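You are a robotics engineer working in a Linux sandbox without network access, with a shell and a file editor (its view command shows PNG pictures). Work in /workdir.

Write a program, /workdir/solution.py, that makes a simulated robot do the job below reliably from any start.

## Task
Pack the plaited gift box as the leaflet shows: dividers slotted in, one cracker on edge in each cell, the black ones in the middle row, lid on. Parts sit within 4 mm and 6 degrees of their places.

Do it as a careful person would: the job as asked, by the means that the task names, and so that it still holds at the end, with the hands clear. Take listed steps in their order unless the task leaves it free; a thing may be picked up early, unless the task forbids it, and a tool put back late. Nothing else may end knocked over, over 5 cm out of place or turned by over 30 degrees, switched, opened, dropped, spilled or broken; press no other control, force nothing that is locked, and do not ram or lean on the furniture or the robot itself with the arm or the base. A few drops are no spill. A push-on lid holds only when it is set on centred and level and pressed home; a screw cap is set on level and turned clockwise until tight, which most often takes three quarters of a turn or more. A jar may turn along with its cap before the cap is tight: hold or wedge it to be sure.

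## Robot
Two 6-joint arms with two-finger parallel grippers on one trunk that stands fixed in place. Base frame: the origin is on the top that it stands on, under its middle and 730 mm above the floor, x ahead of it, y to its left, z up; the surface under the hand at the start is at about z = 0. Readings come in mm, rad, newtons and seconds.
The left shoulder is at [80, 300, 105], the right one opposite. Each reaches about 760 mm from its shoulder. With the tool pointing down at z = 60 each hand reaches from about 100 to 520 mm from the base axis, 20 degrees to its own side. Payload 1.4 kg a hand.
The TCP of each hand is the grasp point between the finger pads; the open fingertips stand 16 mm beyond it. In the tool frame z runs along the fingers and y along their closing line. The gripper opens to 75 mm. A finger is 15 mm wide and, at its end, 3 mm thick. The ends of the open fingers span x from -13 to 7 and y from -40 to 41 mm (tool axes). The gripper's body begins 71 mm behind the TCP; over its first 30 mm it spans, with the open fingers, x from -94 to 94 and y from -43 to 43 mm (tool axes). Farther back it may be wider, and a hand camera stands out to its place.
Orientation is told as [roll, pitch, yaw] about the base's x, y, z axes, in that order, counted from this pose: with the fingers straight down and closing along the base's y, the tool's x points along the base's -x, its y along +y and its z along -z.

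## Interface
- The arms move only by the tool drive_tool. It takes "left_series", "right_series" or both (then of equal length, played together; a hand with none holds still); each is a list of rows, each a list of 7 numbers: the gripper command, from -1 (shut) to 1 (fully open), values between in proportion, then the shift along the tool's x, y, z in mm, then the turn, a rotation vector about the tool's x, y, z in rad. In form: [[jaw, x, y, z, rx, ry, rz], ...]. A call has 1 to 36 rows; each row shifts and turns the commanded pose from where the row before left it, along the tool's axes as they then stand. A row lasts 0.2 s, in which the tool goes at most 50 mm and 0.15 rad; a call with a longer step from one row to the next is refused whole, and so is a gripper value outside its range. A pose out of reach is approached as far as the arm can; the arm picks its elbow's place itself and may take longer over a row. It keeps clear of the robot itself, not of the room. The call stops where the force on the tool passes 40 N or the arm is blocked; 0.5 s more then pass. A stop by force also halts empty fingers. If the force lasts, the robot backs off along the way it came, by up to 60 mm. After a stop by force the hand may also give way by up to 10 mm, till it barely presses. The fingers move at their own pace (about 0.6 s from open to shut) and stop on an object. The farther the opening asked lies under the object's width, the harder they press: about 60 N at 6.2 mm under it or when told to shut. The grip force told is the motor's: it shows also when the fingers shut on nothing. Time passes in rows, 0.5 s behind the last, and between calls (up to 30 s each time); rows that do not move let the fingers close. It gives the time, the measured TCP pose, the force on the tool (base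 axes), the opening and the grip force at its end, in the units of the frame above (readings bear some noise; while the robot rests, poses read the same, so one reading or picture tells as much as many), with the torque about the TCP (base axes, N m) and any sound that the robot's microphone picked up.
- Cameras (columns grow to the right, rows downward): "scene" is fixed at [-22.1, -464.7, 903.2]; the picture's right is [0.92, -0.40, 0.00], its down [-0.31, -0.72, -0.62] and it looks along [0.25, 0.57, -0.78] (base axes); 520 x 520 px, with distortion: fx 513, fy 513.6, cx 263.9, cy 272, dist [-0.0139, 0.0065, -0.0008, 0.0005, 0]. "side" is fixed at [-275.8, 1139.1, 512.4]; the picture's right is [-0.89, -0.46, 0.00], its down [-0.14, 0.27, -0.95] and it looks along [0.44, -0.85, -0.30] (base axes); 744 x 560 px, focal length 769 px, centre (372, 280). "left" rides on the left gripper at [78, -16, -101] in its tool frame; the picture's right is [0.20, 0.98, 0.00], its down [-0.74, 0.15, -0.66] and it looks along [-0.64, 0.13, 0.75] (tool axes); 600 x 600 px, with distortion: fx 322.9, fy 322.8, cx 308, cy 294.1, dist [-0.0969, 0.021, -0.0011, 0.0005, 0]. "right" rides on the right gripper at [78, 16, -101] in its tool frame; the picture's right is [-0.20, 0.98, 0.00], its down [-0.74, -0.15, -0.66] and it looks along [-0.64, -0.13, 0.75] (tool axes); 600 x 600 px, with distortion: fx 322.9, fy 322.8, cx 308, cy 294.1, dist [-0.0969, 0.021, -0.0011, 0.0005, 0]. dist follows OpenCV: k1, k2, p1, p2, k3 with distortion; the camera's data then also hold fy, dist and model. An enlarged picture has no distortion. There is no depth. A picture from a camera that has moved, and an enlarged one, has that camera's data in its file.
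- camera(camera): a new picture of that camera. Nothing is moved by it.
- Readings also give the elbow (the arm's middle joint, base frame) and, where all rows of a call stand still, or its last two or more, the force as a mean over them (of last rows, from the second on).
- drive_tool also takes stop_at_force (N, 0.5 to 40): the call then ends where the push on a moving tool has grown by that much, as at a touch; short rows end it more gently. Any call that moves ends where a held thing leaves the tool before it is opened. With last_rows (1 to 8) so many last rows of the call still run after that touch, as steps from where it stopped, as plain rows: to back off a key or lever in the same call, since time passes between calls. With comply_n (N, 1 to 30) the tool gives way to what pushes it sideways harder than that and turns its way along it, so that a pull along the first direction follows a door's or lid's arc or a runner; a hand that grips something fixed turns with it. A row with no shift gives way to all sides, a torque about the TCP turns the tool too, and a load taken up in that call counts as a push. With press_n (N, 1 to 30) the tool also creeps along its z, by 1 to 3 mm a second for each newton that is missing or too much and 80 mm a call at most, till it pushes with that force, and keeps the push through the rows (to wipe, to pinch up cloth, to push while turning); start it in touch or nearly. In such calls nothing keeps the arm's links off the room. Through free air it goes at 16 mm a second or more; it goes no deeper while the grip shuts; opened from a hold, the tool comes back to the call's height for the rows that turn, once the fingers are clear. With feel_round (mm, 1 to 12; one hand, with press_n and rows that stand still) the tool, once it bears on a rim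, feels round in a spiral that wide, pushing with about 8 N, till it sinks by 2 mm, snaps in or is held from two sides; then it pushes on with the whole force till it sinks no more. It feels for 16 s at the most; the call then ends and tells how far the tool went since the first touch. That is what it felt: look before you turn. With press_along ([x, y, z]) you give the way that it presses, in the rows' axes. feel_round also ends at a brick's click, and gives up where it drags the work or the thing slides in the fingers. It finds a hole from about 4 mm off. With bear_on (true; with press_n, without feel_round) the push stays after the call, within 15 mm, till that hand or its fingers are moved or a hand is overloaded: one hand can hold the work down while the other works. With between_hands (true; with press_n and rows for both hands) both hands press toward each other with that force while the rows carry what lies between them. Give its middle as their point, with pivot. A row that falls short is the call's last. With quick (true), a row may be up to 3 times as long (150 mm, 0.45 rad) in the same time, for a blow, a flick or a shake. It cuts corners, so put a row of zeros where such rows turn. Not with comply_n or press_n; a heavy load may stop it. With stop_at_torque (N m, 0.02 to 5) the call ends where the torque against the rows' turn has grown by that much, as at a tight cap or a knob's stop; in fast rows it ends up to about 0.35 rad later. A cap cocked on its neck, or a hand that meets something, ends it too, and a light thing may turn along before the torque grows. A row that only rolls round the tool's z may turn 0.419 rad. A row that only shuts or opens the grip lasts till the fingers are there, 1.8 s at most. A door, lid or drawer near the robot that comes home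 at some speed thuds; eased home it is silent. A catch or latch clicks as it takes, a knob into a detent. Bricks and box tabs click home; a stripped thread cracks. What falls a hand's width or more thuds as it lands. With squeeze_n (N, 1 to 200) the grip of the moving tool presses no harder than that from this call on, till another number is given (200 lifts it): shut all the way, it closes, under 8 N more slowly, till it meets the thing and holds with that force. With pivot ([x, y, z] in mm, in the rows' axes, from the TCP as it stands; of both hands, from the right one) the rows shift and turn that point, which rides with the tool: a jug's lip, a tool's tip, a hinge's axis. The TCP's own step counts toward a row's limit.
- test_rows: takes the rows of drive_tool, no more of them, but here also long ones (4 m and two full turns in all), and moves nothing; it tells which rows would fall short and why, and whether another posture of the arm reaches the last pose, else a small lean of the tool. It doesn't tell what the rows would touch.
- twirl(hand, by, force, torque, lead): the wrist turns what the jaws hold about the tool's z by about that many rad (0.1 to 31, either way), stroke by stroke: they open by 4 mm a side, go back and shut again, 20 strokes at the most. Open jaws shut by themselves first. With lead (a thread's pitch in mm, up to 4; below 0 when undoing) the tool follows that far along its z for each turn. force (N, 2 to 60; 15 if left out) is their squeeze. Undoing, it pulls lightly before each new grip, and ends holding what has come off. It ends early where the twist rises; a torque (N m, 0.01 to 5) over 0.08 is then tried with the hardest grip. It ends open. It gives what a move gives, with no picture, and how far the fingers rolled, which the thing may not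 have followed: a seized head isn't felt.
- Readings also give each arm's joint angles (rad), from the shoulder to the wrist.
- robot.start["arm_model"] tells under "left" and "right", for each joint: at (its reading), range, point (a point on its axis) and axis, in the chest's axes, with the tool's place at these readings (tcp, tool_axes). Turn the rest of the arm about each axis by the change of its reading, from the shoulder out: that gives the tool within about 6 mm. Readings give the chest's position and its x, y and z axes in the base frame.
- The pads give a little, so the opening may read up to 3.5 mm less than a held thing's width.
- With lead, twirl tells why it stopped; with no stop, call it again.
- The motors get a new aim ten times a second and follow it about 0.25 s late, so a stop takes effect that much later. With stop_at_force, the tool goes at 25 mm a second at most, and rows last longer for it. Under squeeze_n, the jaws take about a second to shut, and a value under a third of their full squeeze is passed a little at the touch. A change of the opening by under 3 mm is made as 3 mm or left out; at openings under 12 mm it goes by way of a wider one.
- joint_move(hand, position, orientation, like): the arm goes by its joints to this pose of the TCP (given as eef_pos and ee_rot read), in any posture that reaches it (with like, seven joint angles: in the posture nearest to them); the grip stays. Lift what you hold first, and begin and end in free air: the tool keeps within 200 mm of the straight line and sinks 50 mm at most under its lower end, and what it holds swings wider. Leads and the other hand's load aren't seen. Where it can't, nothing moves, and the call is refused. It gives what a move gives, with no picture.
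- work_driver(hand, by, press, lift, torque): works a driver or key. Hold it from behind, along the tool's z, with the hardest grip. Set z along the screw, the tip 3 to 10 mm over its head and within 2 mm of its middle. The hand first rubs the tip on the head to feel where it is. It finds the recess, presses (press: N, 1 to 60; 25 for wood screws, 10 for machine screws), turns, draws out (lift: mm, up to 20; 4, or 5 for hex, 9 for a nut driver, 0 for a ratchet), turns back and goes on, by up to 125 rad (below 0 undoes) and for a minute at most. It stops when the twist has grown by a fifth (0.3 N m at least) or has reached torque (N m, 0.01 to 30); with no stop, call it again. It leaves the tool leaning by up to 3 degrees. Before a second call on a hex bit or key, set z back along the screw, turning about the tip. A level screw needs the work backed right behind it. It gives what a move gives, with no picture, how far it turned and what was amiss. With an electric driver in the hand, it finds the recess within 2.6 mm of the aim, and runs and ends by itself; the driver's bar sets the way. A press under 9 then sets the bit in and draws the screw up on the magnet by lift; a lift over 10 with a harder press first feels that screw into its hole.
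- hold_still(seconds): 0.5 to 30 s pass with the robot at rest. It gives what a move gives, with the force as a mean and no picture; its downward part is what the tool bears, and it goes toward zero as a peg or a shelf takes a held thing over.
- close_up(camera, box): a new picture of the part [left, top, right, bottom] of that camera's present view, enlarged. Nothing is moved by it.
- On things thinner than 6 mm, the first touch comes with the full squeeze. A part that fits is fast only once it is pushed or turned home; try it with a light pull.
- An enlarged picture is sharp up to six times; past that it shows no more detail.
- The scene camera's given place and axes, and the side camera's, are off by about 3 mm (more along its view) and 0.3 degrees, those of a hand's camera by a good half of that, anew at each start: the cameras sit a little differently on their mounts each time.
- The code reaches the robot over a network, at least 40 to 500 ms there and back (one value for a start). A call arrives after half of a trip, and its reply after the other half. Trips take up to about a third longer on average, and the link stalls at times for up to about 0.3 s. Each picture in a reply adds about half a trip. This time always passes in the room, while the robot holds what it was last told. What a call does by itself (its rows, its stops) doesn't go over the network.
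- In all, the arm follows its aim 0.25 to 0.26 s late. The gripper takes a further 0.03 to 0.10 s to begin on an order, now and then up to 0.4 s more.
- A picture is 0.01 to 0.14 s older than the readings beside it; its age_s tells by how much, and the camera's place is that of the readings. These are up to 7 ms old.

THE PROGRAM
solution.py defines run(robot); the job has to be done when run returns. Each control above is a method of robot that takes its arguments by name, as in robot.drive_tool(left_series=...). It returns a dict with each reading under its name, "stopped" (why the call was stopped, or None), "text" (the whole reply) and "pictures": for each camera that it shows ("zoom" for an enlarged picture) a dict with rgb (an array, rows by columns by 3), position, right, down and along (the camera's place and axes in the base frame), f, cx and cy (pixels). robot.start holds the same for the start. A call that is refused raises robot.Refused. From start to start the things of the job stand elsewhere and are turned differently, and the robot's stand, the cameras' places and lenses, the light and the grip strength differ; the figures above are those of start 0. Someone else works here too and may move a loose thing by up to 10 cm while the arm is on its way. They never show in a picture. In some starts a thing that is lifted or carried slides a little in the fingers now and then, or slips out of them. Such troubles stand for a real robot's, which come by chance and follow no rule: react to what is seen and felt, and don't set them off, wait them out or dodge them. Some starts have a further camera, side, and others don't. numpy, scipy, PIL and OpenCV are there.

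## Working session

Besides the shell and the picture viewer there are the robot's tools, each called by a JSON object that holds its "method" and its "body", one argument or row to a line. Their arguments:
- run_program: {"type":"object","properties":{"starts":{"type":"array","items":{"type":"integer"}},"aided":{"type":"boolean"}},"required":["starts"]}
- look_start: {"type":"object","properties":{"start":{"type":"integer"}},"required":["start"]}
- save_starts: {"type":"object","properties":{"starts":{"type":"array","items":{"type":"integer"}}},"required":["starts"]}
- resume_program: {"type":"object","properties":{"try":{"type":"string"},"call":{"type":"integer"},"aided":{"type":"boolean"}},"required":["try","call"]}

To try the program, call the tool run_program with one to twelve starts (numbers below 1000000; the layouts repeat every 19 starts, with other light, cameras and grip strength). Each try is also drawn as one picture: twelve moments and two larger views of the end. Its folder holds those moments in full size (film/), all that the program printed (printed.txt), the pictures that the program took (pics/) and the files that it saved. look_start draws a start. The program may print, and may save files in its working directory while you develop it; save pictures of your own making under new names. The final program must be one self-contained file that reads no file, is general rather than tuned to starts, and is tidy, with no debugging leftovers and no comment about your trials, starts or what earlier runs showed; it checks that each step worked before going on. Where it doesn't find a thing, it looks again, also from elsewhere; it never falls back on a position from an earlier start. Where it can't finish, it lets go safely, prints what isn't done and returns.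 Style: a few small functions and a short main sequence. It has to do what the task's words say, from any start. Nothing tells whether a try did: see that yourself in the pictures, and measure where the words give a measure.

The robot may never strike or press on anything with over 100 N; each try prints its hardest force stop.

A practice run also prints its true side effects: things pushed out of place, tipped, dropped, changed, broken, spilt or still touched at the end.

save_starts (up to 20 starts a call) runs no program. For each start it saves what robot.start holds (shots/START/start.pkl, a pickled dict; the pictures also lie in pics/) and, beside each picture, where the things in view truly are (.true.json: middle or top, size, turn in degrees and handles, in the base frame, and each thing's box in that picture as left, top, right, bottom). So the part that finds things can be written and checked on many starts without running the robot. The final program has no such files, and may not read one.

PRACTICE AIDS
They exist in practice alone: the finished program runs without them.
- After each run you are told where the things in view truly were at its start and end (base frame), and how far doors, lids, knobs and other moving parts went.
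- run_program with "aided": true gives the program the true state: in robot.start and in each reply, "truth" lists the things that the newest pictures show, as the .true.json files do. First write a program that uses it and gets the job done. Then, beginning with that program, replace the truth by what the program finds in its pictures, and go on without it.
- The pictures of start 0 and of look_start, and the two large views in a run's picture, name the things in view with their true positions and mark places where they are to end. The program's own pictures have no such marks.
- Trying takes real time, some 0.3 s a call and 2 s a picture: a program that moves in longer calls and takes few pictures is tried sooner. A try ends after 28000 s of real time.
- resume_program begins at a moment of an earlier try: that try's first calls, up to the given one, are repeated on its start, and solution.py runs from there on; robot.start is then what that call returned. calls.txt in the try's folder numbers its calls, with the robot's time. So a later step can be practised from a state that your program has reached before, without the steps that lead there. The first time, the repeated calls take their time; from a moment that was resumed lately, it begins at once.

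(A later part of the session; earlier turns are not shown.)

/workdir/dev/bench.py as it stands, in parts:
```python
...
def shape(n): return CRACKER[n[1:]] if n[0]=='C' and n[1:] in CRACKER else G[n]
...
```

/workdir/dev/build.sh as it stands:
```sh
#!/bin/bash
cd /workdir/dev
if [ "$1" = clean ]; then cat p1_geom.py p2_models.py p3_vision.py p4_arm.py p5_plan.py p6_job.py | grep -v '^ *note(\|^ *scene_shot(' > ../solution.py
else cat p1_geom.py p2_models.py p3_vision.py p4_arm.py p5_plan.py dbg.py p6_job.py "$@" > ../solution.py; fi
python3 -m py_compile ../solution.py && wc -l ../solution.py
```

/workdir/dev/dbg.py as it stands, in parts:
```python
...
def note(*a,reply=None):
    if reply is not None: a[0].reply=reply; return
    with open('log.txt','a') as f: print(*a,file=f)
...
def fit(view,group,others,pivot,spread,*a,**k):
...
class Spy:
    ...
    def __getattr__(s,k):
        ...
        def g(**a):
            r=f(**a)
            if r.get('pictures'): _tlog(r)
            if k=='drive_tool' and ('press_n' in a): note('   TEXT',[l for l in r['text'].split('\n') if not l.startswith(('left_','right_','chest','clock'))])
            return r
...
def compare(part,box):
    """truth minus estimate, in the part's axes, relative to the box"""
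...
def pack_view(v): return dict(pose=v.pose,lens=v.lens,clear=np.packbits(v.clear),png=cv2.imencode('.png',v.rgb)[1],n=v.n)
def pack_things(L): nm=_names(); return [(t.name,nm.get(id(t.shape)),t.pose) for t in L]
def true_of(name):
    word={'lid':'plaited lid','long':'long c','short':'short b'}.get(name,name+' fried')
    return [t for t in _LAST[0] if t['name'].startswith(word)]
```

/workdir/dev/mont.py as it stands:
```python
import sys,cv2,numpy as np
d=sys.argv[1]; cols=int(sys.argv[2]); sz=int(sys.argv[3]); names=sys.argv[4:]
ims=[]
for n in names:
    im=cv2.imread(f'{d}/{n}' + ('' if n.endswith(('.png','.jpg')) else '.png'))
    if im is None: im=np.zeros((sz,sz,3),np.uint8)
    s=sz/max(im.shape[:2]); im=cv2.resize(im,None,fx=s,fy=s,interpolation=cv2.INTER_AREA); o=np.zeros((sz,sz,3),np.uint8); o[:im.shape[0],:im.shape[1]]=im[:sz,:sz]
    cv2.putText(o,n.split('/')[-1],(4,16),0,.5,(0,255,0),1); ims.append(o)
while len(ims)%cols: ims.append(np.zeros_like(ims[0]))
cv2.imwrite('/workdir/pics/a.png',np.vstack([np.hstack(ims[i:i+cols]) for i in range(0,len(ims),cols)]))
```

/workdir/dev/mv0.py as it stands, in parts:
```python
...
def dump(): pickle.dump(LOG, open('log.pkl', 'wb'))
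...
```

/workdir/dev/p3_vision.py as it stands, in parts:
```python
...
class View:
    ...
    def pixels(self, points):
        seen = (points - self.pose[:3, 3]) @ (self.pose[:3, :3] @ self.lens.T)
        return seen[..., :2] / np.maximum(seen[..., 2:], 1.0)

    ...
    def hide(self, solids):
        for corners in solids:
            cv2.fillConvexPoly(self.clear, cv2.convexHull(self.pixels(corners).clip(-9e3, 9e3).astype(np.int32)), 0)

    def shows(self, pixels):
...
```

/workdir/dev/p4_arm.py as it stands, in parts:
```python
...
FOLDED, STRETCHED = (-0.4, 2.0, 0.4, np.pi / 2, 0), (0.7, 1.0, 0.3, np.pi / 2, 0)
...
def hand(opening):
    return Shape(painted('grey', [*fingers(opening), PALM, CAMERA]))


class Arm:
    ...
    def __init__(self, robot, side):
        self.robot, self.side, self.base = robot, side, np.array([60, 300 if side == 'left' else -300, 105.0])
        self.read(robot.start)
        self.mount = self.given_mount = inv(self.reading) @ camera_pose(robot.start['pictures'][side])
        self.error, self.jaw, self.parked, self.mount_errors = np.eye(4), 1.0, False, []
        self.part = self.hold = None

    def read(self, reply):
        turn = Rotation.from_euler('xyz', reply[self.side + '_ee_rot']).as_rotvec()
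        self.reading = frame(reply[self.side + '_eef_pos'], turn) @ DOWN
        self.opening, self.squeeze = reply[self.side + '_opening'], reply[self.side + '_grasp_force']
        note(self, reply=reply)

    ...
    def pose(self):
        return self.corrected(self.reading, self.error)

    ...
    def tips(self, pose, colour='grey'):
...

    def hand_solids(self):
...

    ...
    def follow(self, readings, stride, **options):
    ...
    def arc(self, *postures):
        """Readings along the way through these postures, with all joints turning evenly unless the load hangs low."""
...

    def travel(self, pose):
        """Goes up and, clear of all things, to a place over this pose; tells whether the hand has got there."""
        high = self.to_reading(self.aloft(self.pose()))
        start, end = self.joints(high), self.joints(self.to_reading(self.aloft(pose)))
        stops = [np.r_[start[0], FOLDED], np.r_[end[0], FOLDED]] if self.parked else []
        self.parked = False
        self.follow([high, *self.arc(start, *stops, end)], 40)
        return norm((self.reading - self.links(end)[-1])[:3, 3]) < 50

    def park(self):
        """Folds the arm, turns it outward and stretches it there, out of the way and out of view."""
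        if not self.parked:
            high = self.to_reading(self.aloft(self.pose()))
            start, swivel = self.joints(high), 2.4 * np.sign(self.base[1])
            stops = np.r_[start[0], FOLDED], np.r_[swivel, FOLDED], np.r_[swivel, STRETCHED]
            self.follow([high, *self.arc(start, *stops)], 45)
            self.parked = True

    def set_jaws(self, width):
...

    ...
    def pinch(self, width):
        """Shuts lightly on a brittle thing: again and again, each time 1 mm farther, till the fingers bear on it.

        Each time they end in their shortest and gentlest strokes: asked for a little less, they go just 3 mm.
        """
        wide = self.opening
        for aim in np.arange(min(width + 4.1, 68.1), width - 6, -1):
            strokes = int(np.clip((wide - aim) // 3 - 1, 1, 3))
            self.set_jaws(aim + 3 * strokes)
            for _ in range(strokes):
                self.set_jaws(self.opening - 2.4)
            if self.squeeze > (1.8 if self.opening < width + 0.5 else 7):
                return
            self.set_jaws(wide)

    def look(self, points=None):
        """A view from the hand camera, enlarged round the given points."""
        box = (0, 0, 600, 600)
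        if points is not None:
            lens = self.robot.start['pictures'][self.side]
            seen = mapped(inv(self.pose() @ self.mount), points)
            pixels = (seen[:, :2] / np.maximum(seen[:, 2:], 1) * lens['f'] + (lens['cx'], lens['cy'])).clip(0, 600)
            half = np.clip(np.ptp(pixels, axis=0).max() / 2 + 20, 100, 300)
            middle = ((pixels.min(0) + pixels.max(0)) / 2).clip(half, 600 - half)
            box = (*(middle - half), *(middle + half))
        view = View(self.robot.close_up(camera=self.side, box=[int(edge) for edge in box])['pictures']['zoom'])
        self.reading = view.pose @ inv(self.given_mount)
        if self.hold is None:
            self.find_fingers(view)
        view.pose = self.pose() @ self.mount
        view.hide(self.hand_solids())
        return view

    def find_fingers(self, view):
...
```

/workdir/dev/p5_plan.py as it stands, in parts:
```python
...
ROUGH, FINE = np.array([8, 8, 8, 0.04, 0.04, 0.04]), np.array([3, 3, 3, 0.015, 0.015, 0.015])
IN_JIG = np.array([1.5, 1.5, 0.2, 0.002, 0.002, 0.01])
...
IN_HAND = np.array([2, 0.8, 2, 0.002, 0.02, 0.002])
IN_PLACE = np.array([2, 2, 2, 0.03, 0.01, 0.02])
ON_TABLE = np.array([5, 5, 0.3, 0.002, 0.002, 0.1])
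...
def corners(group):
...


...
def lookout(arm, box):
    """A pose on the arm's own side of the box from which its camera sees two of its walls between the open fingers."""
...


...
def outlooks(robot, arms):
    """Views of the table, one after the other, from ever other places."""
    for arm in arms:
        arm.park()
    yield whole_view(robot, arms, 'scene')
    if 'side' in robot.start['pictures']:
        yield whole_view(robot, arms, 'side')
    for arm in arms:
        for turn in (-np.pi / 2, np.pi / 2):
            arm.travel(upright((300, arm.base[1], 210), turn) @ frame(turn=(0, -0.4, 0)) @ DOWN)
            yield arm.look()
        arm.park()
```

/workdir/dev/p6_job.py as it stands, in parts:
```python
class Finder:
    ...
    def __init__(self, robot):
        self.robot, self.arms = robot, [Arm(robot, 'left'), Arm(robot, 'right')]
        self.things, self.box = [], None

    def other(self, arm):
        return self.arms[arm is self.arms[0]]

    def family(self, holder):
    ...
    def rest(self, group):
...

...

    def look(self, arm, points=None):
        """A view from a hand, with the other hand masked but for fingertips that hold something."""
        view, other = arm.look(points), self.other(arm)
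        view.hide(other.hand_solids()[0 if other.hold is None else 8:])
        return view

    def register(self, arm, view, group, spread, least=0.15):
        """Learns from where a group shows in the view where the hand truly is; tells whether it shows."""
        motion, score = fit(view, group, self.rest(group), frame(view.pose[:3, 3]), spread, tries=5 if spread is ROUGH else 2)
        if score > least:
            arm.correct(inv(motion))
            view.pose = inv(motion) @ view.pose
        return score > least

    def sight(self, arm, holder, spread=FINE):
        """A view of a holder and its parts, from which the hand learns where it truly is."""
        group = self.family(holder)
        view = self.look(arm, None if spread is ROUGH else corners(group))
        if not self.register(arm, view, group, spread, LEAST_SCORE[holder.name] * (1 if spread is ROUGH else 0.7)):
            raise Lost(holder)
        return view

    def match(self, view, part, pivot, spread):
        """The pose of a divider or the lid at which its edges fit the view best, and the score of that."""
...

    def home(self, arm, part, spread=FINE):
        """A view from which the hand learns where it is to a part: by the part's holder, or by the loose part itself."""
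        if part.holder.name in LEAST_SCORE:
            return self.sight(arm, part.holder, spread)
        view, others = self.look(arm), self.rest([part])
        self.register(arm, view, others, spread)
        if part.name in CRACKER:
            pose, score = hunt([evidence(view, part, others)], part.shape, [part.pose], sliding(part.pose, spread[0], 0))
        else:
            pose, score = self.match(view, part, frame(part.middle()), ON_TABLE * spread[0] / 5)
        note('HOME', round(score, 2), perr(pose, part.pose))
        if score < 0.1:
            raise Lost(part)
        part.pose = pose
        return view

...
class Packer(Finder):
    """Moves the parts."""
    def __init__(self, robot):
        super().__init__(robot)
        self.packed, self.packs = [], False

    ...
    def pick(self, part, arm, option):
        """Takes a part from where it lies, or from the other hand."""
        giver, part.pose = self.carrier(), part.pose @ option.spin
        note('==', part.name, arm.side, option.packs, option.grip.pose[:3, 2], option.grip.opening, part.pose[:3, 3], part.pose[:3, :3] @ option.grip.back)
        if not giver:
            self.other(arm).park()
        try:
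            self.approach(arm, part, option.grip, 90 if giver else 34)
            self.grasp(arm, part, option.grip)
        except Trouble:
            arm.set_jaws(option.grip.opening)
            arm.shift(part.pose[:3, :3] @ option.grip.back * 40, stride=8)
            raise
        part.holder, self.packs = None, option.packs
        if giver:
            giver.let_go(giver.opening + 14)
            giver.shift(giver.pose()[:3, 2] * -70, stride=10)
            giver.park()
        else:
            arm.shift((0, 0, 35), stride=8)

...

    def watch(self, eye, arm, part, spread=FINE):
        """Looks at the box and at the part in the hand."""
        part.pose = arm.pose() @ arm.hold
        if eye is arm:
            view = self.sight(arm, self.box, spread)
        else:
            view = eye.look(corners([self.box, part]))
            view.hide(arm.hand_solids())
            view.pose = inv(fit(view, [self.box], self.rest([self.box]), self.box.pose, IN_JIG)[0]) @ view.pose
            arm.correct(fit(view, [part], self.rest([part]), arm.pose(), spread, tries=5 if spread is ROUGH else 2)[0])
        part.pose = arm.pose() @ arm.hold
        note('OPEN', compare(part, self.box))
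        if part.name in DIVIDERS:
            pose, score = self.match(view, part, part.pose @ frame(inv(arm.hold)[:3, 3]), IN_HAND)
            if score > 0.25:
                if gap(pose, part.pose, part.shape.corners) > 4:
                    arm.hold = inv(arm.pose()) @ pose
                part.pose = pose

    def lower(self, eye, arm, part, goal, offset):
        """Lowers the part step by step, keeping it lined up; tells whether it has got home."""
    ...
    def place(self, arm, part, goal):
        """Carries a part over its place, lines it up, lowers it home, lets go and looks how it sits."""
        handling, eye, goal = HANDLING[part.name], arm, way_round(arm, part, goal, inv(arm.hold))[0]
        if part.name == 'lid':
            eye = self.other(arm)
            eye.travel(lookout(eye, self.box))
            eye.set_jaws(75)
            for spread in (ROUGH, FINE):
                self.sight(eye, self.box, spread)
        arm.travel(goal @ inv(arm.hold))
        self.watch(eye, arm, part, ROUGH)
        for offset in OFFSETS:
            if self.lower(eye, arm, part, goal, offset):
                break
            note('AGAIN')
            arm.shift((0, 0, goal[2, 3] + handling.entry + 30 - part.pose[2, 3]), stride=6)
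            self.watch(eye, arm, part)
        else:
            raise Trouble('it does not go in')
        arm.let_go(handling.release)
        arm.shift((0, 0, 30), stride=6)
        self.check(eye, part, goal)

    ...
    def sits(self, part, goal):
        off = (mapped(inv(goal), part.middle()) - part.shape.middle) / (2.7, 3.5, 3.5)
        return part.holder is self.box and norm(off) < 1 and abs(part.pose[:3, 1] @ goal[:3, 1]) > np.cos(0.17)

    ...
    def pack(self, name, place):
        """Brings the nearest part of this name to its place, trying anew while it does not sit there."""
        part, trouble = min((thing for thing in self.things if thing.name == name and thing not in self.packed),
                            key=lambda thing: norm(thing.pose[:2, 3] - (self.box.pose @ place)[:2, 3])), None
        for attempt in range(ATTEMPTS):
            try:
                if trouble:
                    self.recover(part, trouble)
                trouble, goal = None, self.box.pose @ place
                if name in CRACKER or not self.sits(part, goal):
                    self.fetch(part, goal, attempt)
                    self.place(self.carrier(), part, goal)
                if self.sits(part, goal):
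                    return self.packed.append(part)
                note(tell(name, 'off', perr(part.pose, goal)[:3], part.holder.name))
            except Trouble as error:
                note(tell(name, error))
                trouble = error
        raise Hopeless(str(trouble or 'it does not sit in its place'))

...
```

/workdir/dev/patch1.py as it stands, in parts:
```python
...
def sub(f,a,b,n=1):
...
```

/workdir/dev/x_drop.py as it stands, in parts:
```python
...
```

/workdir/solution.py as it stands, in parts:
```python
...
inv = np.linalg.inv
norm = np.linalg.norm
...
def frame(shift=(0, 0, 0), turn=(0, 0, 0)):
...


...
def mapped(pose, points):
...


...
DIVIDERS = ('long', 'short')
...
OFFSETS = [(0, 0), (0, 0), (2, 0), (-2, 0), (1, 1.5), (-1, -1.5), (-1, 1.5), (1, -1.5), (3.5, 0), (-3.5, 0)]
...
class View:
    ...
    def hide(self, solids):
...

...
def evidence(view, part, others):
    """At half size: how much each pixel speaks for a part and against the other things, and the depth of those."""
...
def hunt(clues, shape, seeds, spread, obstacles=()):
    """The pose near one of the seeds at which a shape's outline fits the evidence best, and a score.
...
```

```bash
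cd /workdir; awk '/TROUBLE long slip/{f=1} /^GRIP/{if(f)exit} f' runs/058_start142/log.txt | grep "^  l \|^==\|TROUBLE" | grep -v "n1 sum \[0. 0. 0.\]" | cut -c1-120 | head -24; ls runs/058_start142/pics | head -3
```

```text
TROUBLE long slip@308,154,141
  l t94 n10 sum [-46.4  81.9 -64.2] at [264.4 247.4 203.1] F [0.1, -0.6, 0.1] op 12.0 0.0  
  l t101 n17 sum [105.8  22.2  24.8] at [171.9 171.6 175.6] F [0.8, -0.1, 1.6] op 74.9 0.1  
  l t112 n37 sum [  3.  146.8  -7.2] at [226.4 265.3 175.6] F [-0.3, -0.9, -1.4] op 74.9 0.2  
  l t129 n39 sum [ -59.3 -112.3   86.2] at [330.3 190.  131.2] F [0.8, -0.5, 0.0] op 74.9 0.0  
  l t138 n24 sum [64.7 71.9  3.1] at [250.6 189.4 117.6] F [0.2, 0.5, 0.5] op 74.9 0.1  
  l t144 n33 sum [ -4.5 -71.8  17. ] at [237.9 175.5 108.8] F [0.0, -0.6, 0.2] op 74.9 0.0  
== long left False [-0.  1. -0.] 64 [313.8 162.9   2. ] [0. 0. 1.]
  l t155 n26 sum [-113.3  -13.1   55.3] at [238.2 174.5 110.1] F [0.7, 0.4, 0.0] op 74.9 0.1  
  l t158 n5 sum [-30.4  11.2 -23.5] at [238.9 174.9 148.7] F [0.2, -0.2, -0.8] op 64.0 0.1  
TROUBLE long the hand does not get near
  l t164 n27 sum [-57.8  20.1 -47.8] at [288.  245.5 200.1] F [-0.3, -0.5, -0.8] op 64.0 0.1  
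  l t170 n15 sum [113.7  17.9  14.1] at [197.6 169.  178.8] F [1.4, 0.9, -0.2] op 74.9 0.0  
  l t179 n34 sum [  6.  138.3  -5.1] at [251.9 263.4 175.6] F [0.5, -0.7, -0.3] op 74.9 0.0  
  l t196 n33 sum [-82.1 -74.7  81.1] at [352.1 185.3 128. ] F [-0.6, 0.4, 0.7] op 74.9 0.1  
  l t205 n29 sum [70.9 63.8 -3.5] at [281.9 225.  116.8] F [2.2, 0.2, 1.5] op 74.9 0.1  
  l t215 n29 sum [ -62.8 -116.5  -21.7] at [262.1  99.6 118. ] F [-0.5, 2.4, -0.3] op 74.9 0.0  
== long left False [-0.  1. -0.] 64 [313.8 162.3   1.6] [-0.  0.  1.]
  l t230 n19 sum [-30.4 -21.1   9.7] at [306.9 101.2 112.1] F [-1.9, 0.9, -1.9] op 74.9 0.0  
  l t234 n6 sum [ 4.3  0.8 71. ] at [307.4 100.4  49.5] F [0.5, 0.8, 0.8] op 64.0 0.0  
  l t236 n1 sum [-0.2  0.3 10.4] at [307.8 100.5  39.7] F [1.4, -1.1, 0.7] op 64.0 0.0  
  l t237 n1 sum [-0.3  0.2  6.1] at [307.4 100.   33.1] F [-0.6, 0.8, 0.9] op 64.0 0.1  
  l t239 n1 sum [-0.4  0.4  7.7] at [307.7 101.7  25.1] F [-0.5, -0.2, 0.8] op 64.0 0.1  
  l t241 n1 sum [ 0.6 -0.2  6.1] at [307.6  99.9  18.8] F [0.2, -0.7, 0.7] op 64.0 0.2  
000_left.json
000_left.png
000_right.json
```

```bash
cd /workdir; python3 dev/mont.py runs 4 340 058_start141/h330.jpg 058_start141/h332.jpg 058_start141/h334.jpg 058_start141/fail3.png
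```

```text
(no output)
```

View /workdir/pics/a.png

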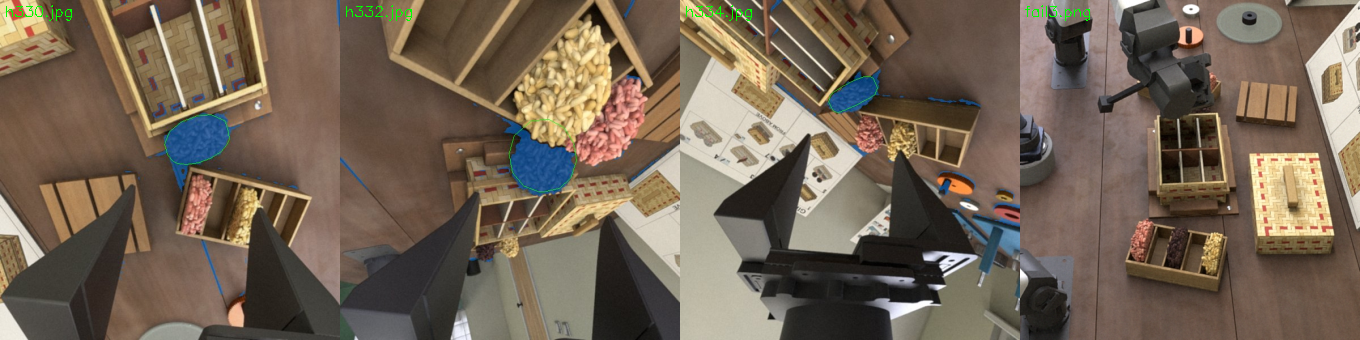

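```bash
cd /workdir/dev; cat patch1.py; cat > /tmp/p.py <<'E'
from patch1 import sub
sub('p4_arm.py','''        self.part = self.hold = None
''','''        self.partner = self.part = self.hold = None
''')
sub('p4_arm.py','''    def travel(self, pose):
''','''    def folded(self, swivel):
        """The folded posture at this swivel, but on the arm's own side while the other arm is at work."""
        return np.r_[swivel if self.partner.parked or swivel * self.base[1] > 0 else 0, FOLDED]

    def travel(self, pose):
''')
sub('p4_arm.py','''[np.r_[start[0], FOLDED], np.r_[end[0], FOLDED]] if self.parked''','''[self.folded(start[0]), self.folded(end[0])] if self.parked''')
sub('p4_arm.py','''            stops = np.r_[start[0], FOLDED], np.r_[swivel, FOLDED], np.r_[swivel, STRETCHED]
            self.follow([high, *self.arc(start, *stops)], 45)
            self.parked = True
''','''            stops = self.folded(start[0]), self.folded(swivel), np.r_[swivel, STRETCHED]
            self.parked = self.follow([high, *self.arc(start, *stops)], 45)
''')
sub('p4_arm.py','(1.8 if self.opening','(3.3 if self.opening')
sub('p4_arm.py','''        view.hide(self.hand_solids())
        return view
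''','''        view.hide(self.hand_solids() + self.partner.hand_solids()[0 if self.partner.hold is None else 8:])
        return view
''')
sub('p4_arm.py','''        """A view from the hand camera, enlarged round the given points."""''','''        """A view from the hand camera, enlarged round the given points. Both hands are masked, but for the other's holding tips."""''')
s=open('p6_job.py').read()
s=s.replace('''        self.things, self.box = [], None

    def other(self, arm):
        return self.arms[arm is self.arms[0]]
''','''        self.arms[0].partner, self.arms[1].partner = self.arms[::-1]
        self.things, self.box = [], None
''')
i=s.index('    def look(self, arm, points=None):'); j=s.index('    def register(')
s=s[:i]+s[j:]
import re
s=re.sub(r'self\.other\((\w+)\)',r'\1.partner',s)
s=s.replace('self.look(arm, ','arm.look(').replace('self.look(arm)','arm.look()')
open('p6_job.py','w').write(s)
sub('p6_job.py','''        self.packed, self.packs = [], False''','''        self.packed, self.packs, self.handed = [], False, False''')
sub('p6_job.py','''        part.holder, self.packs = None, option.packs''','''        part.holder, self.packs, self.handed = None, option.packs, bool(giver)''')
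sub('p6_job.py','''    def watch(self, eye, arm, part, spread=FINE):
        """Looks at the box and at the part in the hand."""
        part.pose = arm.pose() @ arm.hold
        if eye is arm:
            view = self.sight(arm, self.box, spread)
        else:
            view = eye.look(corners([self.box, part]))
            view.hide(arm.hand_solids())
            view.pose = inv(fit(view, [self.box], self.rest([self.box]), self.box.pose, IN_JIG)[0]) @ view.pose
''','''    def post(self, eye):
        """Brings a free hand to where its camera sees the box from the side."""
        eye.travel(lookout(eye, self.box))
        eye.set_jaws(75)
        for spread in (ROUGH, FINE):
            self.sight(eye, self.box, spread)

    def side_view(self, eye, part):
        view = eye.look(corners([self.box, part]))
        view.hide(eye.partner.hand_solids())
        view.pose = inv(fit(view, [self.box], self.rest([self.box]), self.box.pose, IN_JIG)[0]) @ view.pose
        return view

    def gauge(self, arm, part):
        """Has the other hand's camera tell how a part lies between the fingers, over the box."""
        self.watch(arm, arm, part)
        if arm.partner.parked:
            self.post(arm.partner)
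        view = self.side_view(arm.partner, part)
        note(gauged(view, part, self))
        part.pose = hunt([evidence(view, part, self.rest([part]))], part.shape, [part.pose], np.diag(ASTRAY))[0]
        note('GAUGE', compare(part, self.box))
        if part.name in DIVIDERS:
            part.pose = self.match(view, part, part.pose @ frame(part.shape.middle), IN_HAND)[0]
        note('GAUGE', compare(part, self.box))
        arm.hold = inv(arm.pose()) @ part.pose

    def watch(self, eye, arm, part, spread=FINE):
        """Looks at the box and at the part in the hand."""
        part.pose = arm.pose() @ arm.hold
        if eye is arm:
            view = self.sight(arm, self.box, spread)
        else:
            view = self.side_view(eye, part)
''')
sub('p6_job.py','''            eye = arm.partner
            eye.travel(lookout(eye, self.box))
            eye.set_jaws(75)
            for spread in (ROUGH, FINE):
                self.sight(eye, self.box, spread)
''','''            eye = arm.partner
            self.post(eye)
''')
sub('p6_job.py','''        for offset in OFFSETS:
            if self.lower(''','''        for number, offset in enumerate(OFFSETS):
            if eye is arm and (self.handed or number):
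                self.gauge(arm, part)
            if self.lower(''')
sub('p6_job.py','''        return part.holder is self.box and norm(off) < 1 and''','''        return part.holder is not None and norm(off) < 1 and''')
sub('p6_job.py','''                    return self.packed.append(part)''','''                    part.holder = self.box
                    return self.packed.append(part)''')
sub('p5_plan.py','''IN_PLACE =''','''ASTRAY = np.array([8, 0.3, 6, 0, 0.08, 0])
IN_PLACE =''')
sub('dbg.py','''            if k=='drive_tool' and ('press_n' in a):''','''            if k=='drive_tool' and ('press_n' in a or 'short' in r['text'] or 'reach' in r['text']):''')
open('dbg.py','a').write('''
def gauged(v,part,F):
    _pk.dump(dict(name=part.name,view=pack_view(v),others=pack_things(F.rest([part])),part=pack_things([part])[0],truth=true_of(part.name),seen=list(_SEEN),box=F.box.pose),open('gauges.pkl','ab'))
    return 'GAUGE0 %d %s'%(v.n,compare(part,F.box))
''')
E
PYTHONPATH=. python3 /tmp/p.py; grep -n "other(" p?_*.py x_drop.py dbg.py; grep -n "look(" p?_*.py | cut -c1-150; cat > /tmp/sc.py <<'E'
STEPS=[STEPS[i] for i in (0,1,2,3,5,8)]
_pl=Packer.place
def _p3(self,arm,part,goal):
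    self.handed=True; return _pl(self,arm,part,goal)
Packer.place=_p3
E
./build.sh /tmp/sc.py; python3 -m pyflakes ../solution.py 2>&1 | head
```

```text
import re
def sub(f,a,b,n=1):
    s=open(f).read(); assert a in s,(f,a); open(f,'w').write(s.replace(a,b) if n==0 else s.replace(a,b,n))
p4_arm.py:201:    def look(self, points=None):
p5_plan.py:165:            yield arm.look()
p6_job.py:58:        view = arm.look(None if spread is ROUGH else corners(group))
p6_job.py:72:        view, others = arm.look(), self.rest([part])
p6_job.py:92:            views.append(arm.look())
p6_job.py:95:                views[-1] = arm.look(corners([*near, part]))
p6_job.py:260:        view = eye.look(corners([self.box, part]))
p6_job.py:361:        self.register(arm, arm.look(), others, ROUGH)
1480 ../solution.py
python3.13: No module named pyflakes
```

```bash
cd /workdir/dev; cat > /tmp/p.py <<'E'
from patch1 import sub
sub('p3_vision.py','''            cv2.fillConvexPoly(self.clear, cv2.convexHull(self.pixels(corners).clip(-9e3, 9e3).astype(np.int32)), 0)
''','''            if mapped(inv(self.pose), corners)[:, 2].max() > 0:
                cv2.fillConvexPoly(self.clear, cv2.convexHull(self.pixels(corners).clip(-9e3, 9e3).astype(np.int32)), 0)
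''')
E
PYTHONPATH=. python3 /tmp/p.py; ./build.sh /tmp/sc.py; cat > names.py <<'E'
"""undefined or unused global names, unknown attributes"""
import ast,sys,builtins,re
src=open('/workdir/solution.py').read(); t=ast.parse(src)
st={n.id for n in ast.walk(t) if isinstance(n,ast.Name) and isinstance(n.ctx,ast.Store)}|{n.name for n in ast.walk(t) if isinstance(n,(ast.FunctionDef,ast.ClassDef))}|{n.arg for n in ast.walk(t) if isinstance(n,ast.arg)}|{(n.asname or n.name).split('.')[0] for n in ast.walk(t) if isinstance(n,ast.alias)}|{n.name for n in ast.walk(t) if isinstance(n,ast.ExceptHandler)}
ld={n.id for n in ast.walk(t) if isinstance(n,ast.Name) and isinstance(n.ctx,ast.Load)}
at={n.attr for n in ast.walk(t) if isinstance(n,ast.Attribute) and isinstance(n.ctx,ast.Load)}
print('undefined',ld-st-set(dir(builtins)))
sa={n.attr for n in ast.walk(t) if isinstance(n,ast.Attribute) and isinstance(n.ctx,ast.Store)}
own={n.attr for n in ast.walk(t) if isinstance(n,ast.Attribute) and isinstance(n.value,ast.Name) and n.value.id in('self','arm','eye','giver','taker','part','view','packer','thing')}
print('unknown attrs',own-sa-st)
if len(sys.argv)>1: print('unused',st-ld-at, sa-at)
E
python3 names.py
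```

```text
1481 ../solution.py
undefined set()
unknown attrs {'args'}
```

{"method": "run_program", "body": {
  "starts": [146,147,148,149,150,151],
  "aided": true
}}

```text
start 146: the program ran to its end; ended at 1281 s after 912 calls; force stops 0; side effects: none; picture: runs/059_start146/film.png
truly, at the start (base frame, mm): plaited lid middle [453.0, -162.0, 36.0], turned -99.0 degrees; long cream divider middle [444.0, 61.0, 27.0], turned -94.0 degrees; long cream divider middle [482.0, 58.0, 27.0], turned -94.0 degrees; short brown divider middle [406.0, 64.0, 27.0], turned -94.0 degrees; black fried cracker middle [225.0, 144.0, 38.0], turned -95.0 degrees; yellow fried cracker middle [281.0, 139.0, 38.0], turned -95.0 degrees; pink fried cracker middle [337.0, 135.0, 38.0], turned -95.0 degrees; pink fried cracker middle [202.0, -291.0, 38.0], turned -121.0 degrees; black fried cracker middle [250.0, -320.0, 38.0], turned -121.0 degrees; yellow fried cracker middle [298.0, -349.0, 38.0], turned -121.0 degrees; clear lid middle [445.0, 340.0, 13.0], turned -90.0 degrees; orange crank wheel middle [308.0, 295.0, 23.0], turned -90.0 degrees; white gear middle [320.0, 390.0, 6.0], turned -90.0 degrees; cooling stand middle [250.0, -320.0, 17.0], turned -121.0 degrees; brass bush middle [235.0, 320.0, 5.0], turned -90.0 degrees; red rubber pad middle [245.0, 395.0, 5.0], turned -90.0 degrees
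truly, at the end (base frame, mm): plaited lid middle [453.0, -162.0, 36.0], turned -99.0 degrees; long cream divider middle [307.0, -80.0, 39.0], turned -91.0 degrees; long cream divider middle [272.0, -79.0, 39.0], turned -91.0 degrees; short brown divider middle [290.0, -79.0, 39.0], turned 178.0 degrees; black fried cracker middle [290.0, -36.0, 47.0], turned -90.0 degrees; yellow fried cracker middle [327.0, -37.0, 47.0], turned -87.0 degrees; pink fried cracker middle [337.0, 135.0, 39.0], turned -94.0 degrees; pink fried cracker middle [253.0, -117.0, 54.0], turned -90.0 degrees; black fried cracker middle [250.0, -320.0, 39.0], turned -121.0 degrees; yellow fried cracker middle [298.0, -349.0, 38.0], turned -121.0 degrees
black off [-5.4  2.8  0. ] box; pink off [4.6 0.3 0.3] box; pink slip@253,-124,104;

start 147: the program ran to its end; ended at 1899 s after 1328 calls; force stops 0; side effects: gf yellow0 broken; picture: runs/059_start147/film.png
truly, at the start (base frame, mm): plaited lid middle [437.0, -190.0, 36.0], turned -75.0 degrees; long cream divider middle [463.0, 172.0, 27.0], turned -78.0 degrees; long cream divider middle [500.0, 180.0, 27.0], turned -78.0 degrees; short brown divider middle [426.0, 164.0, 27.0], turned -78.0 degrees; black fried cracker middle [161.0, 236.0, 38.0], turned -89.0 degrees; yellow fried cracker middle [217.0, 238.0, 38.0], turned -89.0 degrees; pink fried cracker middle [273.0, 239.0, 38.0], turned -89.0 degrees; pink fried cracker middle [193.0, -200.0, 38.0], turned -66.0 degrees; black fried cracker middle [244.0, -178.0, 38.0], turned -66.0 degrees; yellow fried cracker middle [295.0, -155.0, 38.0], turned -66.0 degrees; orange crank wheel middle [308.0, 395.0, 23.0], turned -90.0 degrees; slotted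 block middle [463.0, 172.0, 9.0], turned -78.0 degrees; clear lid middle [445.0, 440.0, 13.0], turned -90.0 degrees; cooling stand middle [217.0, 238.0, 17.0], turned -89.0 degrees; cooling stand middle [244.0, -178.0, 17.0], turned -66.0 degrees; brass bush middle [235.0, 420.0, 5.0], turned -90.0 degrees
truly, at the end (base frame, mm): plaited lid middle [437.0, -190.0, 36.0], turned -75.0 degrees; long cream divider middle [307.0, 18.0, 32.0], turned -90.0 degrees; long cream divider middle [273.0, 20.0, 32.0], turned -90.0 degrees; short brown divider middle [290.0, 19.0, 32.0], turned -5.0 degrees; black fried cracker middle [290.0, 59.0, 44.0], turned -90.0 degrees; yellow fried cracker middle [-8000.0, 100.0, -60730.0], turned -91.0 degrees; pink fried cracker middle [274.0, 239.0, 39.0], turned -89.0 degrees; pink fried cracker middle [189.0, -203.0, 39.0], turned -65.0 degrees; black fried cracker middle [240.0, -179.0, 39.0], turned -65.0 degrees; yellow fried cracker middle [291.0, -153.0, 38.0], turned -65.0 degrees
black off [ 4.6  1.  -1.1] black; black off [ 3.1  1.  -0.3] box; black the box is not where it was; black off [-5.1 -0.3  0.4] black; yellow off [ 2.9  1.9 -0.1] box; yellow the box is not where it was; yellow slip@329,18,61; Stopped: it is not to be found. Not packed: yellow, pink

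start 148: the program ran to its end; ended at 4984 s after 4282 calls; force stops 0; side effects: none; picture: runs/059_start148/film.png
truly, at the start (base frame, mm): plaited lid middle [456.0, -377.0, 36.0], turned 81.0 degrees; long cream divider middle [450.0, -138.0, 27.0], turned -92.0 degrees; long cream divider middle [488.0, -139.0, 27.0], turned -92.0 degrees; short brown divider middle [412.0, -137.0, 27.0], turned -92.0 degrees; black fried cracker middle [239.0, -180.0, 38.0], turned -63.0 degrees; yellow fried cracker middle [289.0, -154.0, 38.0], turned -63.0 degrees; pink fried cracker middle [339.0, -128.0, 38.0], turned -63.0 degrees; pink fried cracker middle [138.0, -570.0, 38.0], turned -119.0 degrees; black fried cracker middle [188.0, -597.0, 38.0], turned -119.0 degrees; yellow fried cracker middle [237.0, -624.0, 38.0], turned -119.0 degrees; blue gear bridge middle [405.0, 311.0, 19.0], turned -90.0 degrees; spinner base middle [295.0, 311.0, 77.0], turned -90.0 degrees; green axle cap middle [480.0, 240.0, 9.0], turned -90.0 degrees; plaited gift box middle [290.0, -380.0, 32.0], turned -90.0 degrees; small yellow gear middle [485.0, 170.0, 12.0], turned -90.0 degrees; slotted block middle [450.0, -138.0, 9.0], turned -92.0 degrees
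truly, at the end (base frame, mm): plaited lid middle [463.0, -374.0, 36.0], turned 82.0 degrees; long cream divider middle [398.0, -510.0, 59.0], turned 123.0 degrees; long cream divider middle [369.0, -525.0, 48.0], turned 123.0 degrees; short brown divider middle [384.0, -518.0, 54.0], turned -153.0 degrees; black fried cracker middle [358.0, -493.0, 68.0], turned -57.0 degrees; yellow fried cracker middle [388.0, -478.0, 79.0], turned -49.0 degrees; pink fried cracker middle [339.0, -128.0, 39.0], turned -63.0 degrees; pink fried cracker middle [374.0, -577.0, 46.0], turned -38.0 degrees; black fried cracker middle [188.0, -597.0, 38.0], turned -119.0 degrees; yellow fried cracker middle [237.0, -624.0, 38.0], turned -119.0 degrees
long it does not go in; long it does not go in; long it does not go in; long it does not go in; long it does not go in; black it does not go in; black it does not go in; black it does not go in; black it does not go in; black it does not go in; black it does not go in; pink off [-5.9  0.6 -0.3] pink; pink it does not go in; pink it does not go in; pink off [-6.5  2.3  0.1] box; pink the box is not where it was; pink slip@-267,-563,254; pink the fingers shut on nothing; pink the pink is not where it was; Stopped: the pink is not where it was. Not packed: pink

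start 149: the program did not end by itself; ended at 570 s after 432 calls; force stops 0; side effects: none; picture: runs/059_start149/film.png
truly, at the start (base frame, mm): plaited lid middle [420.0, -230.0, 36.0], turned -90.0 degrees; long cream divider middle [385.0, 186.0, 27.0], turned -93.0 degrees; long cream divider middle [423.0, 184.0, 27.0], turned -93.0 degrees; short brown divider middle [347.0, 188.0, 27.0], turned -93.0 degrees; black fried cracker middle [172.0, 220.0, 38.0], turned -112.0 degrees; yellow fried cracker middle [224.0, 199.0, 38.0], turned -112.0 degrees; pink fried cracker middle [276.0, 178.0, 38.0], turned -112.0 degrees; pink fried cracker middle [206.0, -266.0, 38.0], turned -70.0 degrees; black fried cracker middle [258.0, -247.0, 38.0], turned -70.0 degrees; yellow fried cracker middle [311.0, -227.0, 38.0], turned -70.0 degrees; clear lid middle [395.0, 390.0, 13.0], turned -90.0 degrees; slotted block middle [385.0, 186.0, 9.0], turned -93.0 degrees; cooling stand middle [258.0, -247.0, 17.0], turned -70.0 degrees; orange crank wheel middle [258.0, 345.0, 23.0], turned -90.0 degrees; white gear middle [270.0, 440.0, 6.0], turned -90.0 degrees; cooling stand middle [224.0, 199.0, 17.0], turned -112.0 degrees
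truly, at the end (base frame, mm): plaited lid middle [420.0, -230.0, 36.0], turned -90.0 degrees; long cream divider middle [258.0, -32.0, 32.0], turned -90.0 degrees; long cream divider middle [224.0, -32.0, 32.0], turned -90.0 degrees; short brown divider middle [241.0, -32.0, 32.0], turned 0.0 degrees; black fried cracker middle [241.0, 3.0, 43.0], turned -90.0 degrees; yellow fried cracker middle [223.0, 199.0, 39.0], turned -112.0 degrees; pink fried cracker middle [275.0, 178.0, 39.0], turned -112.0 degrees; pink fried cracker middle [206.0, -266.0, 38.0], turned -70.0 degrees; black fried cracker middle [258.0, -247.0, 38.0], turned -70.0 degrees; yellow fried cracker middle [311.0, -227.0, 38.0], turned -70.0 degrees; plaited gift box middle [241.0, -31.0, 32.0], turned -90.0 degrees; cooling stand middle [258.0, -247.0, 17.0], turned -70.0 degrees; cooling stand middle [223.0, 199.0, 17.0], turned -112.0 degrees; slotted block middle [382.0, 186.0, 9.0], turned -93.0 degrees; leaflet middle [589.0, -30.0, 133.0], turned -90.0 degrees; orange crank wheel middle [258.0, 345.0, 23.0], turned -90.0 degrees
black off [3.9 1.4 0. ] box;

start 150: the program ran to its end; ended at 3140 s after 1769 calls; force stops 0; side effects: none; picture: runs/059_start150/film.png
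truly, at the start (base frame, mm): plaited lid middle [441.0, -96.0, 36.0], turned -96.0 degrees; long cream divider middle [449.0, 204.0, 27.0], turned -99.0 degrees; long cream divider middle [486.0, 199.0, 27.0], turned -99.0 degrees; short brown divider middle [411.0, 210.0, 27.0], turned -99.0 degrees; black fried cracker middle [180.0, 247.0, 38.0], turned -93.0 degrees; yellow fried cracker middle [236.0, 244.0, 38.0], turned -93.0 degrees; pink fried cracker middle [292.0, 241.0, 38.0], turned -93.0 degrees; pink fried cracker middle [173.0, -175.0, 38.0], turned -93.0 degrees; black fried cracker middle [228.0, -178.0, 38.0], turned -93.0 degrees; yellow fried cracker middle [284.0, -181.0, 38.0], turned -93.0 degrees; slotted block middle [449.0, 204.0, 9.0], turned -99.0 degrees; orange crank wheel middle [308.0, 395.0, 23.0], turned -90.0 degrees; clear lid middle [445.0, 440.0, 13.0], turned -90.0 degrees; cooling stand middle [236.0, 244.0, 17.0], turned -93.0 degrees; brass bush middle [235.0, 420.0, 5.0], turned -90.0 degrees; cooling stand middle [228.0, -178.0, 17.0], turned -93.0 degrees
truly, at the end (base frame, mm): plaited lid middle [441.0, -96.0, 36.0], turned -96.0 degrees; long cream divider middle [307.0, -37.0, 43.0], turned -90.0 degrees; long cream divider middle [273.0, -39.0, 43.0], turned -90.0 degrees; short brown divider middle [290.0, -38.0, 43.0], turned 1.0 degrees; black fried cracker middle [287.0, 8.0, 49.0], turned -90.0 degrees; yellow fried cracker middle [324.0, 8.0, 49.0], turned -93.0 degrees; pink fried cracker middle [292.0, 241.0, 38.0], turned -93.0 degrees; pink fried cracker middle [259.0, -72.0, 59.0], turned -89.0 degrees; black fried cracker middle [228.0, -178.0, 38.0], turned -93.0 degrees; yellow fried cracker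 middle [284.0, -181.0, 38.0], turned -93.0 degrees
yellow off [-3.1  0.8  0.5] box; yellow off [-3.8  1.2  0.4] box; yellow off [-4.1  0.5  0.3] box; yellow off [-6.8  1.   0.1] box; yellow off [-6.1  1.5  0. ] box; pink off [ 4.4  0.5 -0.1] box; pink slip@254,-27,102; pink off [ 3.4 -2.5  2. ] pink; pink off [4.3 1.  0.7] box; pink off [5.6 0.2 0.2] box; pink the box is not where it was; pink slip@189,-662,253; pink the fingers shut on nothing; Stopped: the fingers shut on nothing. Not packed: pink

start 151: the program ran to its end; ended at 1664 s after 1138 calls; force stops 1, the hardest at 41 N; side effects: gf black0 broken; picture: runs/059_start151/film.png
truly, at the start (base frame, mm): plaited lid middle [420.0, -230.0, 36.0], turned -90.0 degrees; long cream divider middle [405.0, 144.0, 27.0], turned -96.0 degrees; long cream divider middle [443.0, 140.0, 27.0], turned -96.0 degrees; short brown divider middle [367.0, 148.0, 27.0], turned -96.0 degrees; black fried cracker middle [184.0, 181.0, 38.0], turned -66.0 degrees; yellow fried cracker middle [235.0, 204.0, 38.0], turned -66.0 degrees; pink fried cracker middle [286.0, 226.0, 38.0], turned -66.0 degrees; pink fried cracker middle [211.0, -221.0, 38.0], turned -84.0 degrees; black fried cracker middle [266.0, -215.0, 38.0], turned -84.0 degrees; yellow fried cracker middle [322.0, -210.0, 38.0], turned -84.0 degrees; clear lid middle [395.0, 390.0, 13.0], turned -90.0 degrees; orange crank wheel middle [258.0, 345.0, 23.0], turned -90.0 degrees; slotted block middle [405.0, 144.0, 9.0], turned -96.0 degrees; cooling stand middle [266.0, -215.0, 17.0], turned -84.0 degrees; cooling stand middle [235.0, 204.0, 17.0], turned -66.0 degrees; white gear middle [270.0, 440.0, 6.0], turned -90.0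 degrees
truly, at the end (base frame, mm): plaited lid middle [420.0, -230.0, 36.0], turned -90.0 degrees; long cream divider middle [320.0, 61.0, 46.0], turned -125.0 degrees; long cream divider middle [292.0, 82.0, 46.0], turned -125.0 degrees; short brown divider middle [306.0, 72.0, 46.0], turned -34.0 degrees; black fried cracker middle [-8050.0, -950.0, -60730.0], turned -83.0 degrees; yellow fried cracker middle [361.0, 82.0, 56.0], turned -125.0 degrees; pink fried cracker middle [286.0, 226.0, 39.0], turned -66.0 degrees; pink fried cracker middle [211.0, -221.0, 38.0], turned -84.0 degrees; black fried cracker middle [266.0, -215.0, 38.0], turned -84.0 degrees; yellow fried cracker middle [322.0, -210.0, 38.0], turned -84.0 degrees
black off [-2.8  0.9 -1.8] black; yellow off [-9.1 47.9  9. ] yellow; yellow the hand is held up; yellow the yellow is not where it was; yellow the yellow is not where it was; yellow the hand is held up; yellow the fingers shut on nothing; yellow the box is not where it was; yellow slip@372,123,124; Stopped: it slips out of the fingers. Not packed: yellow, pink
```

```bash
cd /workdir; for s in 146 147 148 149 150 151; do echo "--- $s"; grep "^GAUGE\|^== " runs/059_start$s/log.txt | sed 's/true-est//; s/  */ /g; s/ y-*[0-9]* t-*[0-9]*//' | awk '/^==/{n=$2" "$3} /GAUGE0/{if(k++<9)printf "\n%s %s",n,$0; else exit} /GAUGE /{printf " >%s",substr($0,6)}' | sed 's/GAUGE0//'; echo; done; tail -5 runs/059_start149/printed.txt | cut -c1-300; tail -3 runs/059_start149/log.txt | cut -c1-200
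```

```text
--- 146

long left  14 [ 0.9 -0.2 -0.1] > [ 0.2 -0.1 -1.8] > [-1.8 -0.2 0.8]
long left  42 [0.2 0. 0.6] > [ 1.6 -0. 1.6] > [3. 0.3 0.8]
short right  71 [1.4 0.5 0.3] > [-0.4 0.5 0.4] > [0.7 0.5 0.5]
black left  99 [0.5 0.4 1.5] > [-7.6 0.5 0.2] > [-7.6 0.5 0.2]
black left  117 [-5. 0.2 0.2] > [-7. 0.5 -1.3] > [-7. 0.5 -1.3]
black left  135 [-4.9 0.4 -1.6] > [-5. 0.7 -4.7] > [-5. 0.7 -4.7]
black left  169 [ 1.2 -1. 1.2] > [-6.1 -1.1 1.4] > [-6.1 -1.1 1.4]
yellow left  202 [1.1 0.2 0.1] > [1.1 0.2 0.1] > [1.1 0.2 0.1]
pink right  235 [-1. 0.2 3.4] > [ 6.3 0.4 -1.1] > [ 6.3 0.4 -1.1]
--- 147

long left  13 [ 1.2 0.4 -1.1] > [2.9 0.3 0.7] > [ 0.2 -0.1 0.9]
long left  41 [ 0.2 -1.4 0.2] > [ 1.6 -1.3 1.1] > [-0.3 -1.5 0.4]
short left  69 [-0.6 -0.4 -0.6] > [-0.1 -0.4 -0.5] > [-0.2 -0.2 -0.2]
black right  97 [-0.9 0.3 1.5] > [ 5. 0.4 -5.2] > [ 5. 0.4 -5.2]
black right  115 [ 7.6 -1.9 -5.1] > [ 1.6 -1.9 -2.7] > [ 1.6 -1.9 -2.7]
black right  130 [ 0.7 -0.9 -2.3] > [ 4.5 -1.1 -3.1] > [ 4.5 -1.1 -3.1]
black right  165 [-0.6 -0.4 3.1] > [-4.5 -0.2 -3.8] > [-4.5 -0.2 -3.8]
black right  183 [-3.2 -1. -3. ] > [-3.2 -1. -3.3] > [-3.2 -1. -3.3]
black left  220 [ 1.6 -1.9 0.4] > [-3.6 -1.9 -0.6] > [-3.6 -1.9 -0.6]
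--- 148

long right  13 [-0.5 -0. -0.2] > [ 0.7 -0.1 1.3] > [-0.2 -0. 0.3]
long right  41 [-0.6 0.5 -0.1] > [-0.1 0.7 1.1] > [-0.5 0.8 0.8]
long right  51 [-0.9 0.1 -0.2] > [-0.4 0.1 -0.2] > [-1.9 -0.2 -0.2]
long right  61 [-1.2 -0.4 -0.8] > [-0.7 -0.3 0.5] > [-2.1 -1. -0.1]
long right  71 [-0.3 0.1 -0.8] > [ 0.5 0.2 -0.1] > [-1.2 -0.4 -0.6]
long right  81 [-0.2 0.5 -0.6] > [ 0.1 0.5 -0.1] > [-1.5 -0.1 -0.4]
long right  91 [-0.4 -0.5 -0.9] > [ 1.1 -0.5 -0.5] > [-1.2 -0.8 -0.7]
long right  101 [-0.4 0.4 -0.2] > [0.2 0.3 0.6] > [-1.5 -0.2 0.1]
long right  111 [-0.2 -0.1 -0.5] > [-0. -0.1 -0.2] > [-1.5 -0.6 -0.4]
--- 149

long left  13 [ 1.1 -0.2 -0.9] > [ 2.7 -0.1 -0.9] > [ 2.3 0.5 -1.2]
long left  41 [0.5 0.2 0.9] > [1.3 0.3 0.3] > [-0.1 0.6 0.3]
short left  69 [-0.2 0. 0.7] > [-1.2 0.1 -0.3] > [-0.8 -0.4 -0. ]
black right  100 [3.1 1.6 0.9] > [ 5.2 1.6 -5.1] > [ 5.2 1.6 -5.1]
black right  118 [ 4.9 0. -4.3] > [ 1.8 -0.1 -4.4] > [ 1.8 -0.1 -4.4]
black right  151 [5.8 0.9 2. ] > [7.9 0.9 0.5] > [7.9 0.9 0.5]
--- 150

long left  13 [ 0.8 0.3 -0.1] > [-0.4 0.3 0.6] > [0.1 0.4 0.4]
long left  43 [-0.2 0.7 0.6] > [-0.5 0.8 0.5] > [-1.2 1.2 0.4]
short left  71 [0.4 0.4 0.3] > [ 0.6 0.6 -1.4] > [0.5 0.5 0.7]
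black right  99 [ 1.3 -0.3 0.4] > [ 2.9 -0.2 -3.6] > [ 2.9 -0.2 -3.6]
black right  117 [ 3.6 0.2 -4.2] > [ 2.7 -0.1 -3.2] > [ 2.7 -0.1 -3.2]
black right  135 [ 4.1 -0. -2.2] > [ 2.1 -0.2 -2.3] > [ 2.1 -0.2 -2.3]
black right  153 [ 3.6 -1. -2.8] > [ 2.3 -1.1 -2.6] > [ 2.3 -1.1 -2.6]
yellow left  186 [1. 0. 1.8] > [-4.8 -0.2 -2.3] > [-4.8 -0.2 -2.3]
yellow left  219 [ 0.1 -0.9 0.8] > [-5.1 -0.7 -2.3] > [-5.1 -0.7 -2.3]
--- 151

long left  13 [ 0.4 -0.2 -0.9] > [ 1.5 -0.2 2.1] > [ 2.6 -0.2 0.5]
long left  23 [ 0.9 0.6 -1.9] > [-2.2 0.4 -0.8] > [-2.4 0.7 -0.7]
long left  51 [ 0.6 -0.6 -1.1] > [ 0.9 -0.6 -2.1] > [ 2.6 0.3 -1.4]
long left  62 [ 1.6 1.2 -2.6] > [-1.6 1. -2.7] > [-2.3 1. -0.9]
short left  90 [-0.8 0.2 -0.3] > [-7. 0.3 -0.1] > [-6.3 0.3 0.9]
black right  119 [-0.3 -0.1 2.5] > [ 2.6 -0.2 -2.2] > [ 2.6 -0.2 -2.2]
black right  154 [6. 4.8 2.1] > [ 1.4 4.8 -0.7] > [ 1.4 4.8 -0.7]
yellow left  187 [ 0.5 0.8 -0.8] > [-4.4 1. -6.5] > [-4.4 1. -6.5]
yellow left  205 [-6.9 -1. -5. ] > [-5.1 -1.3 -2.3] > [-5.1 -1.3 -2.3]
black off [3.9 1.4 0. ] box; 
   fing 172 sc 0.04 [-0.   0.1  0.4]
   fing 172 sc 0.31 [2.1 1.3 2.6]
   fit 172 short          sc 0.48 n 1341 d [-0.2 -0.5 -1. ] [ 0.3  0.3 -0.4]
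```

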